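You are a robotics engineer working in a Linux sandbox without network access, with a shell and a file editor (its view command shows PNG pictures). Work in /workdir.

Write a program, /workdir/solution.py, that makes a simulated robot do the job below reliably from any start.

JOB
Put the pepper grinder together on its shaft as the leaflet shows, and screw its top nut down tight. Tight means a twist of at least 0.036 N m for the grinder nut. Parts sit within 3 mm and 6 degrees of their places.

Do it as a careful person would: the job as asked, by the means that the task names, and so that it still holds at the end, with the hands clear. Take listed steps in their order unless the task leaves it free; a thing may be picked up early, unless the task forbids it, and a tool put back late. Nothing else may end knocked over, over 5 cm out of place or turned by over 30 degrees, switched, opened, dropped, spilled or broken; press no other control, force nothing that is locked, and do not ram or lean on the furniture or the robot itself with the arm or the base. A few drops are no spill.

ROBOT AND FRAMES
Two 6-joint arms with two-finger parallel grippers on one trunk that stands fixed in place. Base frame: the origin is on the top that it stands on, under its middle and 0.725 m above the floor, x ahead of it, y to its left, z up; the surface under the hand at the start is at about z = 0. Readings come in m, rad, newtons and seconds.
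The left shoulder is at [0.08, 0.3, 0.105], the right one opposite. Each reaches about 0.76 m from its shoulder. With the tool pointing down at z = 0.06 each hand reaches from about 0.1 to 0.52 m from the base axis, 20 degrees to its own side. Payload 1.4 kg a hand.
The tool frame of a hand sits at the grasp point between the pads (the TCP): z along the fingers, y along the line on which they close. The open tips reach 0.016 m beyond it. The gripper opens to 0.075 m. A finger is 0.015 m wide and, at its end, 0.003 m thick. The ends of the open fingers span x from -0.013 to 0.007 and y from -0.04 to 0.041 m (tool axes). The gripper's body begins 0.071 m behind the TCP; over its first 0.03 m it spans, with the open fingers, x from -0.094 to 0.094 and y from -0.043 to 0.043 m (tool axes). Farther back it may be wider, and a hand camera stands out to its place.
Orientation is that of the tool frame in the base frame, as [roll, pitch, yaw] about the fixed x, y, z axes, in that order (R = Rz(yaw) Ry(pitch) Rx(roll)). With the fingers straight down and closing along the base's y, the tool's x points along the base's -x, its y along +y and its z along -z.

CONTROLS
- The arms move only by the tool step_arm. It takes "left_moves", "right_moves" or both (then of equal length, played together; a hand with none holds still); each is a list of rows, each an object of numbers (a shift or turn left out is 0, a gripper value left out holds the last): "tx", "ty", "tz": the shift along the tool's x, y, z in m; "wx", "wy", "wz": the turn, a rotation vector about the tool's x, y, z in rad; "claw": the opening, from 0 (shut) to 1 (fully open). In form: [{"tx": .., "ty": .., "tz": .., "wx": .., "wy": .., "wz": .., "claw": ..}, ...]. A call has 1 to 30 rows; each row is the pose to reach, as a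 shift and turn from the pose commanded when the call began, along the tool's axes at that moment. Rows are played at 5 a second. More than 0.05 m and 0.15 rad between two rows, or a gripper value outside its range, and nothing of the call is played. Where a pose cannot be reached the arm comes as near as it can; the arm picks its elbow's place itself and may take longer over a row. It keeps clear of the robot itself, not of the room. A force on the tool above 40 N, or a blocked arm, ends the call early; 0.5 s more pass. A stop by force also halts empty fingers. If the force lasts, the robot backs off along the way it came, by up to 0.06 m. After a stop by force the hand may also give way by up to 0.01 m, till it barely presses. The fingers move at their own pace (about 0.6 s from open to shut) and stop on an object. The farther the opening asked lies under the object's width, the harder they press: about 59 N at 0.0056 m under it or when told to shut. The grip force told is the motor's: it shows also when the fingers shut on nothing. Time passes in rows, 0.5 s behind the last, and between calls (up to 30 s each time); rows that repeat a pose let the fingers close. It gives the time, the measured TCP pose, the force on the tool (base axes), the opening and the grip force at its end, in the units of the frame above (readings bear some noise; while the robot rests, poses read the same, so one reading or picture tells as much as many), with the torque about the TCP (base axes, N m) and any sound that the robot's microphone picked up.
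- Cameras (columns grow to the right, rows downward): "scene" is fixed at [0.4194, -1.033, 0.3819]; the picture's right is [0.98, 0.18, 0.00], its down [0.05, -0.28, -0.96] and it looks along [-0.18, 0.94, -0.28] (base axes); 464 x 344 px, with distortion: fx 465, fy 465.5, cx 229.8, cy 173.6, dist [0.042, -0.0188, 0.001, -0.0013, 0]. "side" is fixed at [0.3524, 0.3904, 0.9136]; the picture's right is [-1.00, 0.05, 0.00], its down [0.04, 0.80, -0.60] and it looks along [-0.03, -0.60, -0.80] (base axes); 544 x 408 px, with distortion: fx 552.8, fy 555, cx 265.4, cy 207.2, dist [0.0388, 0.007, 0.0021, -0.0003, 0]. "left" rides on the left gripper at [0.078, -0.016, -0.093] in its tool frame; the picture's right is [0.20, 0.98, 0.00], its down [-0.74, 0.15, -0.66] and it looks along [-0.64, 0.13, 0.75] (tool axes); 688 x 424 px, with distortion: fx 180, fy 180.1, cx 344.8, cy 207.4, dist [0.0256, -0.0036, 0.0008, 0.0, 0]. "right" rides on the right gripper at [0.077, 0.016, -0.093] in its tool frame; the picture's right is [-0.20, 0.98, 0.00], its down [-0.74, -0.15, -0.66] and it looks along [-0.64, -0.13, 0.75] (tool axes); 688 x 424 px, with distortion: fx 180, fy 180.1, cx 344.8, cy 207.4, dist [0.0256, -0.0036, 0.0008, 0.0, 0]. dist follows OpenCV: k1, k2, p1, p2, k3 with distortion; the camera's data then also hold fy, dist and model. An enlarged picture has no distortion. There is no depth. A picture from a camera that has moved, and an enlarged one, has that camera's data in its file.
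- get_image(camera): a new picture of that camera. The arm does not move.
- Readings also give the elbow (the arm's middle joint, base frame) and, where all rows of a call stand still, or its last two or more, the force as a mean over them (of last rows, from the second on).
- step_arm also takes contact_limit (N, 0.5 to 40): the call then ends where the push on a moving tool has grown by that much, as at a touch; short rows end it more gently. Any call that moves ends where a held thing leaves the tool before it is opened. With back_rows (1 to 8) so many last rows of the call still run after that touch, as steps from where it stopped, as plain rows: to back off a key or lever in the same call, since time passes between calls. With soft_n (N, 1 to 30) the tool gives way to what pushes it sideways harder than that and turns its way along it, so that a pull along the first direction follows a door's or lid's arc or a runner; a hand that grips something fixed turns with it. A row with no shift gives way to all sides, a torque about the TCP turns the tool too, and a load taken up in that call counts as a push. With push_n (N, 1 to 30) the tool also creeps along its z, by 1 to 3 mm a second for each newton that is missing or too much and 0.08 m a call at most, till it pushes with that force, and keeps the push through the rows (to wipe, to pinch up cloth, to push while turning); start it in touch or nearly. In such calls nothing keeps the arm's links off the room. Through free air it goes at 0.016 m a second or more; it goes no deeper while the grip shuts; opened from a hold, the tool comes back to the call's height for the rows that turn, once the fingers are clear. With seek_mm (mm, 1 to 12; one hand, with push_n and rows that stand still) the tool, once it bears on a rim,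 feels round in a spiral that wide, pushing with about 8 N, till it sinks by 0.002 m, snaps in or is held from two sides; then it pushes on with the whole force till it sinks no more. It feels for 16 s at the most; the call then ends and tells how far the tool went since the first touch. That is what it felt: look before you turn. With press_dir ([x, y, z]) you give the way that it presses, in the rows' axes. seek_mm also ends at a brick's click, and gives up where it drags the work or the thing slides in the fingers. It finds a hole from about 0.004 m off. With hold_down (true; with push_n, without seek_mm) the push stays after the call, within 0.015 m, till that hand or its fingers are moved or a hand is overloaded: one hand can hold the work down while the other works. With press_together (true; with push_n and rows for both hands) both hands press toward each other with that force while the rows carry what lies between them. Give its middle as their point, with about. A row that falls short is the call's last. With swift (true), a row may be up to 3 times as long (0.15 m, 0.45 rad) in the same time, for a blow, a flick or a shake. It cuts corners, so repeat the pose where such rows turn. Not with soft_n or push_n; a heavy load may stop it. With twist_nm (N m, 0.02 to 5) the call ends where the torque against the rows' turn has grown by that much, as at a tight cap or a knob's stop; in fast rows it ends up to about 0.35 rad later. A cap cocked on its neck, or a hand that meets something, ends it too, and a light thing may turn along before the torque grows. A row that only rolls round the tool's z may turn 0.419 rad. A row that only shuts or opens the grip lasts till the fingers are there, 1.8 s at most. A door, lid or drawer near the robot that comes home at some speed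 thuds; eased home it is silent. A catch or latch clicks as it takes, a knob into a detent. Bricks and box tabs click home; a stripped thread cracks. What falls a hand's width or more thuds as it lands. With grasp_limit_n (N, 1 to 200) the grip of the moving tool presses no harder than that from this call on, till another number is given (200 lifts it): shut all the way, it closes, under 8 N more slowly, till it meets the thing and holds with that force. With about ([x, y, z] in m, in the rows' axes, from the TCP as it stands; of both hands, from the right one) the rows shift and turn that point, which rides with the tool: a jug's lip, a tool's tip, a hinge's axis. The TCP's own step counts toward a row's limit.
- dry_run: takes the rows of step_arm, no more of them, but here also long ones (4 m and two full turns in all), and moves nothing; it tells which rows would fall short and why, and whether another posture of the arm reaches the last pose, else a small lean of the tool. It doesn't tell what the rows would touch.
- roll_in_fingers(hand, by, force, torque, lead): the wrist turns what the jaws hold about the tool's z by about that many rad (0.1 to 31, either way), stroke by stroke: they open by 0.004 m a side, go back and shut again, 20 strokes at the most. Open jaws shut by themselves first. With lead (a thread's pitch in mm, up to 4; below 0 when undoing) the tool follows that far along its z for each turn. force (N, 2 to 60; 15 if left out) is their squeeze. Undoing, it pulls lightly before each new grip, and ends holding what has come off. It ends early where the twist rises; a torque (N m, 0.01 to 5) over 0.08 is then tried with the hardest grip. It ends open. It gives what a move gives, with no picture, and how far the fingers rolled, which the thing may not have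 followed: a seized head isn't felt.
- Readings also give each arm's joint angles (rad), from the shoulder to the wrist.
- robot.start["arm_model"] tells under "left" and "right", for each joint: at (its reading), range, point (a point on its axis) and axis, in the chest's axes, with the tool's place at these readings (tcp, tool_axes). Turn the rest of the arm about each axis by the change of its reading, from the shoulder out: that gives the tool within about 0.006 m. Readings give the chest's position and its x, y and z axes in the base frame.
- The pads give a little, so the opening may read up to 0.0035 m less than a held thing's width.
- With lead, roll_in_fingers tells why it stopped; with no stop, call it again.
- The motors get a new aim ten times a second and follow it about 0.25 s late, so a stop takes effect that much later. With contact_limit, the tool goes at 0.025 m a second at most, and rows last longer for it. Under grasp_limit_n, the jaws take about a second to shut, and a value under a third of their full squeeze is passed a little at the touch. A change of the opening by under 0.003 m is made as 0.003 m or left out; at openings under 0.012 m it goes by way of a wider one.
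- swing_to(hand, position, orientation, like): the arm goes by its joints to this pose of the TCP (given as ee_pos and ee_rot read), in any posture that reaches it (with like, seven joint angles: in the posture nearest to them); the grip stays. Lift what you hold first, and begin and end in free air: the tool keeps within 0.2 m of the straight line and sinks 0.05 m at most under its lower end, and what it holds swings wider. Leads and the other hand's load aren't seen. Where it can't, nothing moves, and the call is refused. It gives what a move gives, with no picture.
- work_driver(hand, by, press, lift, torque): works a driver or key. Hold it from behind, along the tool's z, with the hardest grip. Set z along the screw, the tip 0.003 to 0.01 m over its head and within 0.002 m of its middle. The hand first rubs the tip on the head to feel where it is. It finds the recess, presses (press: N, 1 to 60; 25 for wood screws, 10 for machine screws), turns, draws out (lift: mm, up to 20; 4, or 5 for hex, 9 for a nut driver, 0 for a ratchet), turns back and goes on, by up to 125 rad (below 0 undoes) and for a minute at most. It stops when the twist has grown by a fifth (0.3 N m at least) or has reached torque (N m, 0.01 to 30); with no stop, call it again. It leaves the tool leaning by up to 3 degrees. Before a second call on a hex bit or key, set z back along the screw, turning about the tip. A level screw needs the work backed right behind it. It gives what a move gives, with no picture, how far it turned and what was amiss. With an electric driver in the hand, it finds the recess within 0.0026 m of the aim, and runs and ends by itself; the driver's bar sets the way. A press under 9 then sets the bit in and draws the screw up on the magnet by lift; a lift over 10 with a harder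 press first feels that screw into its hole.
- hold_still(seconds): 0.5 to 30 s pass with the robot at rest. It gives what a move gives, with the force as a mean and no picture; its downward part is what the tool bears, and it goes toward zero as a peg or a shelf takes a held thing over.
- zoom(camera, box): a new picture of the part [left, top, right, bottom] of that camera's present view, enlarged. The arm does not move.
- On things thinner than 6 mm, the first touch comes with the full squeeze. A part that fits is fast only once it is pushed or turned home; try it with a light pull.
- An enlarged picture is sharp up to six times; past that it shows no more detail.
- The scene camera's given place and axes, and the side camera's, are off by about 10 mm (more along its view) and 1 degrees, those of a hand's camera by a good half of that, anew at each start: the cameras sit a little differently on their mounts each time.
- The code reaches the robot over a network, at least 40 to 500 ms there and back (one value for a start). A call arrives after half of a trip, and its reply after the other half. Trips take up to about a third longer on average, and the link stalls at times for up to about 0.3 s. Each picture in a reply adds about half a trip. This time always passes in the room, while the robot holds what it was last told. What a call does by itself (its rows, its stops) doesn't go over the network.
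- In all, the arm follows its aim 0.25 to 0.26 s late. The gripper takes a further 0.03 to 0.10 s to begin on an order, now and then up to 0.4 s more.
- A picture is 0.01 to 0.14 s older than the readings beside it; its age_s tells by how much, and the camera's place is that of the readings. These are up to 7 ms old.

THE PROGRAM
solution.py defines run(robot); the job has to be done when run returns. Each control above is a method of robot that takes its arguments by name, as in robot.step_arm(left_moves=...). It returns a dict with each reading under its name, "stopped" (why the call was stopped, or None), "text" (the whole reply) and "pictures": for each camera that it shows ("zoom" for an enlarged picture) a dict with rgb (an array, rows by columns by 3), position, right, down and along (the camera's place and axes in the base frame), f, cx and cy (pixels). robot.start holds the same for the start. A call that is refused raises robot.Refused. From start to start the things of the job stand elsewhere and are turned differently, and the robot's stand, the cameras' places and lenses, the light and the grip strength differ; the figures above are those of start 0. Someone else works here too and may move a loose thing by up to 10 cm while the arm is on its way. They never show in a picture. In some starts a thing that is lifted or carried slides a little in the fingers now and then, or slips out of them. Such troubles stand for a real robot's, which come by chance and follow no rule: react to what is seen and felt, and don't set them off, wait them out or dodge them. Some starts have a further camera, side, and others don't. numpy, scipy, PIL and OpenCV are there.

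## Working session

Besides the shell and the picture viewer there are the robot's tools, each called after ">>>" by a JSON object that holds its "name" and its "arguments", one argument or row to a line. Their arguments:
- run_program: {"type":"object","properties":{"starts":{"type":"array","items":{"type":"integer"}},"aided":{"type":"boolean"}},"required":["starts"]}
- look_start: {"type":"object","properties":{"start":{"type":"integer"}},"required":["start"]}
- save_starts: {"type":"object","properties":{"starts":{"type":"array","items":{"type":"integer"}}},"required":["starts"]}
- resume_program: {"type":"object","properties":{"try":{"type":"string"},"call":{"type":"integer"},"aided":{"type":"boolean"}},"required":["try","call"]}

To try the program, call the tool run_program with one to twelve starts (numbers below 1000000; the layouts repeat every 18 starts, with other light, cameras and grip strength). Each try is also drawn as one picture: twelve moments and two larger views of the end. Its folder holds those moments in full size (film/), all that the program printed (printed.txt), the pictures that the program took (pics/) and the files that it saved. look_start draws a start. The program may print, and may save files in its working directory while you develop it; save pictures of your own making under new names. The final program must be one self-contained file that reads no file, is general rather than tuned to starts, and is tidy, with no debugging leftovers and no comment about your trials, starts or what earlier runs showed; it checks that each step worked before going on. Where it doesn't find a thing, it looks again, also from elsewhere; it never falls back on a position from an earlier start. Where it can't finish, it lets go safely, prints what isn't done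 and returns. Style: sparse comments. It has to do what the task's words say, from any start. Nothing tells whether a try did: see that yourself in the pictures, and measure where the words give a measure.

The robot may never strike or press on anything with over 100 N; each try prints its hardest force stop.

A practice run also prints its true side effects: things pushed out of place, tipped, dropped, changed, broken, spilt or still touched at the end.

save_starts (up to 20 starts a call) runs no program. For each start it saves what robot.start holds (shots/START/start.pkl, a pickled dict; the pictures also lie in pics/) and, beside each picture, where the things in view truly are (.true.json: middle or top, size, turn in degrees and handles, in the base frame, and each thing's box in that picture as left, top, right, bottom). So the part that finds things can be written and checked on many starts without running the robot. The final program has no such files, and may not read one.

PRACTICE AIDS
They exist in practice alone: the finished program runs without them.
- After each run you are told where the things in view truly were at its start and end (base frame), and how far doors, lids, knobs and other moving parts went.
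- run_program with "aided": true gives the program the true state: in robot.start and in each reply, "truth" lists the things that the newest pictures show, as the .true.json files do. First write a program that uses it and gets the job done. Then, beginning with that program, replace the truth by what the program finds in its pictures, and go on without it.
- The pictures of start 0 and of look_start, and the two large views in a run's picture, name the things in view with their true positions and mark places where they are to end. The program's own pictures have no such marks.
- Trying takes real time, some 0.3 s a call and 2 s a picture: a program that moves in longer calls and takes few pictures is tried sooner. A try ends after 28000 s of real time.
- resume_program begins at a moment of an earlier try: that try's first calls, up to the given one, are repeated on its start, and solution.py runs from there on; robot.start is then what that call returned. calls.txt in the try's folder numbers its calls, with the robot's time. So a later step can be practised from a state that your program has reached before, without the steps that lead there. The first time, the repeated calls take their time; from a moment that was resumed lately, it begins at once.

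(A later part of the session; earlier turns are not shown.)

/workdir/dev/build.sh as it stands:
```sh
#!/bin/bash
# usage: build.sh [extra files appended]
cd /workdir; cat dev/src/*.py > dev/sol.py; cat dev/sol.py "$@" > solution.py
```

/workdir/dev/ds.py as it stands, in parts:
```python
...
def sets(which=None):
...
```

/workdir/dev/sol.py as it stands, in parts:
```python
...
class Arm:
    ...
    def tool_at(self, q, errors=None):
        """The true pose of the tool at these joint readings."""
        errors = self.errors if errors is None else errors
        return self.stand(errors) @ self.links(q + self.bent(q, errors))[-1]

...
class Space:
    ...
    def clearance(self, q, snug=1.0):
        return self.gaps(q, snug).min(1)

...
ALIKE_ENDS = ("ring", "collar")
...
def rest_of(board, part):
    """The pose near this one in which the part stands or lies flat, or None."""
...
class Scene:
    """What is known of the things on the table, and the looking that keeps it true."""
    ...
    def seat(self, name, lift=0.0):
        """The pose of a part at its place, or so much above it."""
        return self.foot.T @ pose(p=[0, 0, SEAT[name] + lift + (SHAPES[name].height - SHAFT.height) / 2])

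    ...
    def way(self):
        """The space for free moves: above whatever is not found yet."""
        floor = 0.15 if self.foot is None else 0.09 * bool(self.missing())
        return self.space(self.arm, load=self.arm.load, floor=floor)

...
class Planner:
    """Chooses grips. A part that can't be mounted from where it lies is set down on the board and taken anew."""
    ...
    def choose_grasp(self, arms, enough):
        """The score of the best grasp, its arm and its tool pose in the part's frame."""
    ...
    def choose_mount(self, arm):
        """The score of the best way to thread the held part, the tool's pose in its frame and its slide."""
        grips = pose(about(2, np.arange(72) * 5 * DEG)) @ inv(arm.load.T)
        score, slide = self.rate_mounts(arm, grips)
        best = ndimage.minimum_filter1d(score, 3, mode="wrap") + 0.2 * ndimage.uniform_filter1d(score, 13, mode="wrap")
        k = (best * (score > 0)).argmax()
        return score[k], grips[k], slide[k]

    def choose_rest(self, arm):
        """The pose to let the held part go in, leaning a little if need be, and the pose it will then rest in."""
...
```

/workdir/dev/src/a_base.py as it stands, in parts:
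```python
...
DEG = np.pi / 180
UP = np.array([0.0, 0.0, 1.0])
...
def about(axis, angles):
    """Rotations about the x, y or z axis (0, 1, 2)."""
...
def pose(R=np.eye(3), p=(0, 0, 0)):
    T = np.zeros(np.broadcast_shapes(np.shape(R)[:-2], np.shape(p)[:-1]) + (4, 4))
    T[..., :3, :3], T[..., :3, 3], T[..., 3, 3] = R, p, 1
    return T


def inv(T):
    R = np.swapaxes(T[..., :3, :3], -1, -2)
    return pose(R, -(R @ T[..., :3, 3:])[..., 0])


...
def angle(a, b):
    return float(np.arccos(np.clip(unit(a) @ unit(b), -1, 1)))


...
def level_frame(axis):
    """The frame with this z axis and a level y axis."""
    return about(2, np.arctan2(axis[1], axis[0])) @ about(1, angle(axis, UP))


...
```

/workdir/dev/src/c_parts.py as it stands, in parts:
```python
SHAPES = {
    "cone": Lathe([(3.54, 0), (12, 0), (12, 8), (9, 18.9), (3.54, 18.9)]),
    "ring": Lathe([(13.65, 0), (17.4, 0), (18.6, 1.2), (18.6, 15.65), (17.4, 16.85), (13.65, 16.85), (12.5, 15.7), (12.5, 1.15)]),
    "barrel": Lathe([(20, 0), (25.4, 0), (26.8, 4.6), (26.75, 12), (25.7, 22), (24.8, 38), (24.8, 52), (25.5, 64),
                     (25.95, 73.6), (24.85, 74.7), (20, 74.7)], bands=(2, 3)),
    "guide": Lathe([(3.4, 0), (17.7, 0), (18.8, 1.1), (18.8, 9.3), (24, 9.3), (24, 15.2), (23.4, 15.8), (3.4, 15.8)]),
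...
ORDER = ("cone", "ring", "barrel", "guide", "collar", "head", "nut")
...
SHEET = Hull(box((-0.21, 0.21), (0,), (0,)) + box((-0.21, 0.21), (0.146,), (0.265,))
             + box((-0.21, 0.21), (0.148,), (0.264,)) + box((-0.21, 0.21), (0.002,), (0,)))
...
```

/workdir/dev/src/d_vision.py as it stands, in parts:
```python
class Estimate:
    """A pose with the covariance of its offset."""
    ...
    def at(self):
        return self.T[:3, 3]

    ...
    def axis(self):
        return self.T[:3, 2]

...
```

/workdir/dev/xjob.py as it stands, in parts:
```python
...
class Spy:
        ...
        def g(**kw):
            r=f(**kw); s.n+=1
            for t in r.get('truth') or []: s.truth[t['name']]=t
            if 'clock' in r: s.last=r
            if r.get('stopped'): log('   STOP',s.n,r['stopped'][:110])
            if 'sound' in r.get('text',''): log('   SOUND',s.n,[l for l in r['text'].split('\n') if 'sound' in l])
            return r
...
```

```bash
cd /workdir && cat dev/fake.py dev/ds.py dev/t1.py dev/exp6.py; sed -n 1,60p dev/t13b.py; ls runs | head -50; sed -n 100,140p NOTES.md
```

```text
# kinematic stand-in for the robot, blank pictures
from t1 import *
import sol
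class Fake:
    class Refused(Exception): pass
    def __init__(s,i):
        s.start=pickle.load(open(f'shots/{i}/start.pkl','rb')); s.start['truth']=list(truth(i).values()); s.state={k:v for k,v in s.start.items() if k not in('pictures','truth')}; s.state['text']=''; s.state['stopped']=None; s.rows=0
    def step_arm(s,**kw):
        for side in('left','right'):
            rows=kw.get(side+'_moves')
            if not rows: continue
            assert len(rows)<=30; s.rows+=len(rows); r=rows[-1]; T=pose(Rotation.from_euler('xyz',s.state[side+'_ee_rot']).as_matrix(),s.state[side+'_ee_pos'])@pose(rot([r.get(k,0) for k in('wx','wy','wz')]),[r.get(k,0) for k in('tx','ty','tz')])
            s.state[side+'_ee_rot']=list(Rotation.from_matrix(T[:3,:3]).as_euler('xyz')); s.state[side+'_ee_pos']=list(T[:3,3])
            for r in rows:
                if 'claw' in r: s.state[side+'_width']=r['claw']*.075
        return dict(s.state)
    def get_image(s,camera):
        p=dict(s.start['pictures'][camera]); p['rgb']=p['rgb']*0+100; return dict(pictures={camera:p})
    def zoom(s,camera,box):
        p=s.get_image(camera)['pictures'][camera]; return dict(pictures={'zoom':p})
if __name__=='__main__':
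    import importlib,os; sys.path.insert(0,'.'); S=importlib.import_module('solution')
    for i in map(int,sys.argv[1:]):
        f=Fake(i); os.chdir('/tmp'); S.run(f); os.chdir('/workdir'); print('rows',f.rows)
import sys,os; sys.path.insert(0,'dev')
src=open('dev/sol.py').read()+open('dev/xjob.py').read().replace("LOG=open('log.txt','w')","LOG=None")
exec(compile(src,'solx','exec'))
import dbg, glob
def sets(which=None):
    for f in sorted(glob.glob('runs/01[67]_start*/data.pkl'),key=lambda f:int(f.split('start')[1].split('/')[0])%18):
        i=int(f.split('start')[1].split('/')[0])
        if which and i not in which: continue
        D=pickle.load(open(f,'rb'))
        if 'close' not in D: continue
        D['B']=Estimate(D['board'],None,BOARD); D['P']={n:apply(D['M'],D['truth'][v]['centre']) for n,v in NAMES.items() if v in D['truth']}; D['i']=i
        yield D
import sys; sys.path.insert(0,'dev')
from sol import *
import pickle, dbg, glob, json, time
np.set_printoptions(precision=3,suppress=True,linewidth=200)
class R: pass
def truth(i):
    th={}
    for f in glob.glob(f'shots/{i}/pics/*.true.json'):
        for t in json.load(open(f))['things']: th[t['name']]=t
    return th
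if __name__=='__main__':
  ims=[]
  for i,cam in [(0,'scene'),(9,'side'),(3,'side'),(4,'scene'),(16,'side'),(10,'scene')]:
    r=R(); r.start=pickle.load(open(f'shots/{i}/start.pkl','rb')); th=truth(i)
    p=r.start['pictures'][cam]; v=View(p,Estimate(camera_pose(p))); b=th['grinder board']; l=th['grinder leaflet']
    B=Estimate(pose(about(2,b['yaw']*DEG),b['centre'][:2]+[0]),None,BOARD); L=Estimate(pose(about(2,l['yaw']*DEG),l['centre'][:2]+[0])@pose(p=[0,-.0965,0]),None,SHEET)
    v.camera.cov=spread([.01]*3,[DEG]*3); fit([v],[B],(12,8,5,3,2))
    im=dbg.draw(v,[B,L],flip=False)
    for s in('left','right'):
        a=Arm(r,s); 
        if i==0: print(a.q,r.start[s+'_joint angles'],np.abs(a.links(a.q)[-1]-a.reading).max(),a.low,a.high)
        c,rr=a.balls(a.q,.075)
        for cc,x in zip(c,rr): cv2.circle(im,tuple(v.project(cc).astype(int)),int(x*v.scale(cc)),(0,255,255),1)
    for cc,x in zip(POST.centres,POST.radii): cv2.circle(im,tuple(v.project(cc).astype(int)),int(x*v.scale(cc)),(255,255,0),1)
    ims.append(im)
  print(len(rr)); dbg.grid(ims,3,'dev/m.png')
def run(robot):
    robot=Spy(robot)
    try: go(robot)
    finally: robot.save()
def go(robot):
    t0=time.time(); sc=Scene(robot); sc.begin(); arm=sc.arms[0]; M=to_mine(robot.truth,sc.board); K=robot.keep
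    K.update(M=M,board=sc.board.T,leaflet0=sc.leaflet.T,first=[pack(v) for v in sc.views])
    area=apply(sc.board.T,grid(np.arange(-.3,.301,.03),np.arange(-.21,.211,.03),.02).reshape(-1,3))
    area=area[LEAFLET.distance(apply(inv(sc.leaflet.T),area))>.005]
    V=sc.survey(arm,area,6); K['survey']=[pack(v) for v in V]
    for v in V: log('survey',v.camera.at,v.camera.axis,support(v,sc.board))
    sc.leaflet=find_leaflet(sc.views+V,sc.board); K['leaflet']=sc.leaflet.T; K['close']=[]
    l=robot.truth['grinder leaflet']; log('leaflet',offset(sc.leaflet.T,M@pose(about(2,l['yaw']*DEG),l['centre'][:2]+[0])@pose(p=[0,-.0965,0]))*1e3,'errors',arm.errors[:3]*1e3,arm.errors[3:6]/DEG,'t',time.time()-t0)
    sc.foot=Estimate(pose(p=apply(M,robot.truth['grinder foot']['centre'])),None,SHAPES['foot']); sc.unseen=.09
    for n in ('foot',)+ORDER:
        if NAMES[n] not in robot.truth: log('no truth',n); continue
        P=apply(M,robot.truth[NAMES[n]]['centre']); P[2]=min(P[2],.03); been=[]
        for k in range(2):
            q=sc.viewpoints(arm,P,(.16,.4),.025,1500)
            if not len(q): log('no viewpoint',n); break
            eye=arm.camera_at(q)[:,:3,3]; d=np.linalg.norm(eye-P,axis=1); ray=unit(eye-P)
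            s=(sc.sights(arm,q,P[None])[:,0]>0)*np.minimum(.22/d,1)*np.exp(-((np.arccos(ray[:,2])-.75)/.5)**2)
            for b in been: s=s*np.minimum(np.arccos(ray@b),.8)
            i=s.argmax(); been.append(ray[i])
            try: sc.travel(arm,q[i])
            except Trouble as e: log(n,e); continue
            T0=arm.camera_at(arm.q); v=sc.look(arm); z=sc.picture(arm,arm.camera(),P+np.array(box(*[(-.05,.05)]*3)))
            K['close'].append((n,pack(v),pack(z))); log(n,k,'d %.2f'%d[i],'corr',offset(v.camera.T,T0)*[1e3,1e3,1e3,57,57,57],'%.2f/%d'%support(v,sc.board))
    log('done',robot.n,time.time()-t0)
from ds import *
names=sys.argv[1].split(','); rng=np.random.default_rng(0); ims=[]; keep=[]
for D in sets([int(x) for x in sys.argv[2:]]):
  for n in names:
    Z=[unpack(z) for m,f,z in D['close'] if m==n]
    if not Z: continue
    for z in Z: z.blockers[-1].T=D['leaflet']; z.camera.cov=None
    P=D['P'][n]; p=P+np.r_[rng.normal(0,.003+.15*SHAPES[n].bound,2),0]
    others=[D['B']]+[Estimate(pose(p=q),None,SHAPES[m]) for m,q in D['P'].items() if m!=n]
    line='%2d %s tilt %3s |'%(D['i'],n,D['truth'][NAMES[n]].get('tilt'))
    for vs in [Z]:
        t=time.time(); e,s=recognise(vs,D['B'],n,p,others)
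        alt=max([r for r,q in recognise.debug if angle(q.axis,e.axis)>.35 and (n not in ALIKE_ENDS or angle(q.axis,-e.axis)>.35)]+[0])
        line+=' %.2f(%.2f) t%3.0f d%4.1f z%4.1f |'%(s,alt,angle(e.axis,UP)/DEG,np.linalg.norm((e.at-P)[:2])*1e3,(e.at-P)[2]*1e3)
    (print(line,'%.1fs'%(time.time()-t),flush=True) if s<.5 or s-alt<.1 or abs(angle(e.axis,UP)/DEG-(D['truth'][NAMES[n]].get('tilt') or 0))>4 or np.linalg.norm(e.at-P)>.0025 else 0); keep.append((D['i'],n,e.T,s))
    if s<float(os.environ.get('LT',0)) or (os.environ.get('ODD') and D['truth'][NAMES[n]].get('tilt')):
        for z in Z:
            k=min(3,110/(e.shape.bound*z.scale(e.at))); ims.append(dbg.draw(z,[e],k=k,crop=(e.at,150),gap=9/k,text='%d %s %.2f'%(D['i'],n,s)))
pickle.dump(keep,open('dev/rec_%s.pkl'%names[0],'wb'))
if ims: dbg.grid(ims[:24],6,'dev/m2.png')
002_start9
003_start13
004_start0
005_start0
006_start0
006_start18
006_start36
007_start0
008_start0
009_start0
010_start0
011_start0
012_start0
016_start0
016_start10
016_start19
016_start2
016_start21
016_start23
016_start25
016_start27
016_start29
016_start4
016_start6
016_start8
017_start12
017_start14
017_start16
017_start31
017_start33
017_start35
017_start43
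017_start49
```

```bash
cd /workdir && bash dev/build.sh && cat > dev/t20.py <<'EOF'
from ds import *
REC={}
for f in glob.glob('dev/rec_*.pkl'):
    pass
for f in ('dev/rec_barrel.pkl','dev/rec_guide.pkl','dev/rec_head.pkl','dev/rec_nut.pkl','dev/rec_collar.pkl','dev/rec_ring.pkl'):
    print(f,len(pickle.load(open(f,'rb'))),set(SHAPES and x[1] for x in pickle.load(open(f,'rb'))))
EOF
python dev/t20.py
```

```text
dev/rec_barrel.pkl 36 {'ring', 'barrel'}
dev/rec_guide.pkl 18 {'guide'}
dev/rec_head.pkl 18 {'head'}
dev/rec_nut.pkl 54 {'collar', 'cone', 'nut'}
dev/rec_collar.pkl 54 {'collar', 'cone', 'nut'}
dev/rec_ring.pkl 72 {'head', 'guide', 'ring', 'barrel'}
```

```bash
cd /workdir && cat > dev/t20.py <<'EOF'
from ds import *
REC={}
for f in ('dev/rec_collar.pkl','dev/rec_ring.pkl'):
    for i,n,T,s in pickle.load(open(f,'rb')): REC[i,n]=T
class R: pass
def scene_of(D):
    r=R(); r.start=pickle.load(open(f"shots/{D['i']}/start.pkl",'rb')); sc=Scene(r)
    sc.board=D['B']; sc.leaflet=Estimate(D['leaflet'],None,SHEET)
    for a in sc.arms: a.calibrated=True
    sc.foot=Estimate(pose(p=[*D['P']['foot'][:2],.08]),None,SHAPES['foot'])
    for n in ORDER:
        p=Estimate(REC[D['i'],n],None,SHAPES[n])
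        if n in ALIKE_ENDS and p.axis[2]<0: p.T=p.T@pose(about(0,np.pi))
        rest=rest_of(sc.board,p); p.T=pose(level_frame(p.axis),p.at) if rest is None else rest
        sc.loose[n]=p
    return sc
def parked(sc,arm):
    q=sc.random.uniform([-1.2,-.3,1.2,.9,0,0],[1.2,.3,2,1.45,0,0],(300,6)); keep=sc.arm; sc.arm=arm
    room=np.minimum(sc.way().clearance(q),.05); away=np.linalg.norm((arm.tool_at(q)[:,:3,3]-sc.board.at)*[1,1,.5],axis=1)
    arm.q=q[np.argmax(10*room+away)]; sc.arm=keep
def lean_of(g): return (np.arctan2(g[2,0],g[2,2])%(2*np.pi)-np.pi)/DEG
if __name__=='__main__':
  for D in sets([int(x) for x in sys.argv[1:]]):
    sc=scene_of(D); t0=time.time(); line='%2d(%2d) foot %s '%(D['i']%18,D['i'],sc.foot.at[:2])
    for n in ORDER:
        line+='| '+n
        for k in range(4):
            pl=Planner(sc,n); s,arm,g=pl.choose_grasp(sc.arms[:1],.15)
            if s<=.15:
                for a in sc.arms: parked(sc,a)
                s2,arm2,g2=pl.choose_grasp(sc.arms,.15); line+=' (r%.2f)'%s; s,arm,g=s2,arm2,g2
            line+=' %s%.2f/%.0f'%(arm.side[0],s,lean_of(g))
            if s<=0: line+=' FAIL'; del sc.loose[n]; break
            sc.arm=arm; arm.load=Estimate(inv(g),None,SHAPES[n]); del sc.loose[n]
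            m,g2,slide=pl.choose_mount(arm)
            if m>.03: line+=' m%.2f s%.0f'%(m,slide*1e3); arm.load=None; break
            P,T=pl.choose_rest(arm); arm.load=None
            if P is None: line+=' NOREST'; break
            line+=' put(%.0f>%.0f)'%(angle(P[:3,2],UP)/DEG,angle(T[:3,2],UP)/DEG); sc.loose[n]=Estimate(T,None,SHAPES[n])
        sc.stack[n]=Estimate(sc.seat(n),None,SHAPES[n]); line+=' '
    print(line,'%.0fs'%(time.time()-t0),flush=True)
EOF
python dev/t20.py
```

```text
 0( 0) foot [ 0.32 -0.16] | cone r0.91/52 m0.83 s0 | ring r0.91/52 m0.83 s0 | barrel r1.08/38 m0.98 s0 | guide r1.08/38 m0.98 s0 | collar r1.08/38 m0.98 s0 | head r1.08/38 m0.98 s0 | nut r1.08/38 m0.98 s0  1s
 1(19) foot [ 0.33 -0.09] | cone r0.90/52 m0.83 s0 | ring r0.91/52 m0.83 s0 | barrel r1.08/38 m0.98 s0 | guide r1.08/38 m0.98 s0 | collar r1.08/38 m0.98 s0 | head r1.08/38 m0.98 s0 | nut r1.08/38 m0.98 s0  1s
 2( 2) foot [ 0.29 -0.12] | cone r0.88/52 m0.83 s0 | ring r0.91/52 m0.83 s0 | barrel r1.08/38 m0.98 s0 | guide r1.08/38 m0.98 s0 | collar r1.08/38 m0.98 s0 | head r1.08/38 m0.98 s0 | nut r0.78/45 m0.91 s0  1s
 3(21) foot [ 0.34 -0.09] | cone r0.91/52 m0.83 s0 | ring r0.91/52 m0.83 s0 | barrel r0.38/120 put(90>90) r0.49/97 put(83>90) r0.49/97 put(83>90) r0.49/97 put(83>90) | guide r1.08/38 m0.98 s0 | collar r1.06/38 m0.98 s0 | head r1.08/38 m0.98 s0 | nut r1.02/38 m0.98 s0  24s
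 4( 4) foot [ 0.37 -0.13] | cone r0.91/52 m0.83 s0 | ring r0.82/45 m0.75 s7 | barrel r1.08/38 m0.98 s0 | guide r1.08/38 m0.98 s0 | collar r1.08/38 m0.98 s0 | head r1.08/38 m0.98 s0 | nut r1.00/45 m0.91 s0  1s
 5(23) foot [ 0.36 -0.2 ] | cone r0.91/52 m0.83 s0 | ring r0.82/45 m0.75 s7 | barrel r1.08/38 m0.98 s0 | guide r1.08/38 m0.98 s0 | collar r1.08/38 m0.98 s0 | head r1.08/38 m0.98 s0 | nut r1.08/38 m0.98 s0  1s
 6( 6) foot [0.45 0.06] | cone r0.69/45 m0.63 s7 | ring (r0.00) l0.80/45 m0.75 s7 | barrel r1.00/45 m0.91 s0 | guide r1.00/45 m0.91 s0 | collar (r0.00) r0.86/38 m0.95 s0 | head (r0.00) l1.08/38 m0.98 s0 | nut r1.04/38 m0.94 s0  1s
 8( 8) foot [ 0.29 -0.13] | cone r0.69/45 m0.63 s12 | ring r0.91/52 m0.83 s0 | barrel r1.08/38 m0.98 s0 | guide r1.08/38 m0.98 s0 | collar r0.21/-52 put(15>0) r1.08/38 m0.98 s0 | head r1.08/38 m0.98 s0 | nut r0.62/45 m0.91 s0  4s
 9(27) foot [ 0.41 -0.24] | cone r0.70/45 m0.63 s12 | ring r0.82/45 m0.75 s7 | barrel r1.08/38 m0.98 s0 | guide r1.08/38 m0.98 s0 | collar r0.32/135 put(90>90) r0.53/67 put(15>0) r1.08/38 m0.98 s0 | head r0.88/38 m0.98 s0 | nut r0.40/75 put(23>0) r1.08/38 m0.98 s0  11s
10(10) foot [ 0.4  -0.23] | cone r0.91/52 m0.83 s0 | ring r0.82/45 m0.75 s7 | barrel r1.08/38 m0.98 s0 | guide r1.08/38 m0.98 s0 | collar r1.08/38 m0.98 s0 | head r1.08/38 m0.98 s0 | nut r1.08/38 m0.98 s0  1s
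11(29) foot [ 0.32 -0.06] | cone r0.86/52 m0.83 s0 | ring r0.83/52 m0.83 s0 | barrel r1.08/38 m0.98 s0 | guide r1.08/38 m0.98 s0 | collar r1.08/38 m0.98 s0 | head r1.00/45 m0.91 s0 | nut r1.08/38 m0.98 s0  1s
12(12) foot [ 0.37 -0.13] | cone r0.91/52 m0.83 s0 | ring r0.82/45 m0.75 s7 | barrel r1.08/38 m0.98 s0 | guide r1.08/38 m0.98 s0 | collar r1.08/38 m0.98 s0 | head r0.83/22 m0.75 s0 | nut r1.08/38 m0.98 s0  1s
13(49) foot [0.45 0.07] | cone r0.91/52 m0.83 s0 | ring r0.62/45 m0.56 s7 | barrel (r0.00) l1.08/38 m0.98 s0 | guide r0.99/45 m0.91 s0 | collar r1.00/45 m0.91 s0 | head (r0.00) l1.08/38 m0.98 s0 | nut r0.33/-142 put(105>90) r0.54/67 put(15>0) r1.00/45 m0.91 s0  8s
13(31) foot [0.44 0.07] | cone r0.91/52 m0.83 s0 | ring r0.62/45 m0.69 s7 | barrel (r0.00) l1.08/38 m0.98 s0 | guide r0.99/45 m0.91 s0 | collar r1.06/38 m0.97 s0 | head (r0.00) l1.08/38 m0.98 s0 | nut r0.34/-142 put(105>90) r0.54/60 put(8>0) r1.06/38 m0.96 s0  8s
14(14) foot [0.35 0.08] | cone r0.85/52 m0.75 s3 | ring r0.81/45 m0.75 s7 | barrel r1.08/38 m0.98 s0 | guide r1.08/38 m0.98 s0 | collar r0.28/120 put(97>90) r0.29/105 put(90>90) r0.29/105 put(90>90) r0.29/105 put(90>90) | head r1.08/38 m0.98 s0 | nut r0.32/-142 put(112>90) r0.51/67 put(15>0) r1.08/38 m0.98 s0  27s
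15(33) foot [ 0.37 -0.19] | cone r0.70/45 m0.63 s12 | ring r0.22/52 m0.83 s0 | barrel r1.08/38 m0.98 s0 | guide r1.08/38 m0.98 s0 | collar r1.08/38 m0.98 s0 | head r1.08/38 m0.98 s0 | nut r1.08/38 m0.98 s0  1s
16(16) foot [ 0.44 -0.2 ] | cone r0.91/52 m0.83 s0 | ring r0.91/52 m0.83 s0 | barrel r0.62/67 put(8>0) r1.08/38 m0.98 s0 | guide r1.08/38 m0.98 s0 | collar r1.08/38 m0.98 s0 | head r1.08/38 m0.98 s0 | nut r1.08/38 m0.98 s0  4s
17(35) foot [0.35 0.07] | cone r0.70/45 m0.63 s12 | ring r0.28/45 m0.75 s7 | barrel r1.08/38 m0.98 s0 | guide r1.08/38 m0.98 s0 | collar r1.08/38 m0.98 s0 | head (r0.00) l1.08/38 m0.98 s0 | nut r1.08/38 m0.98 s0  1s
```

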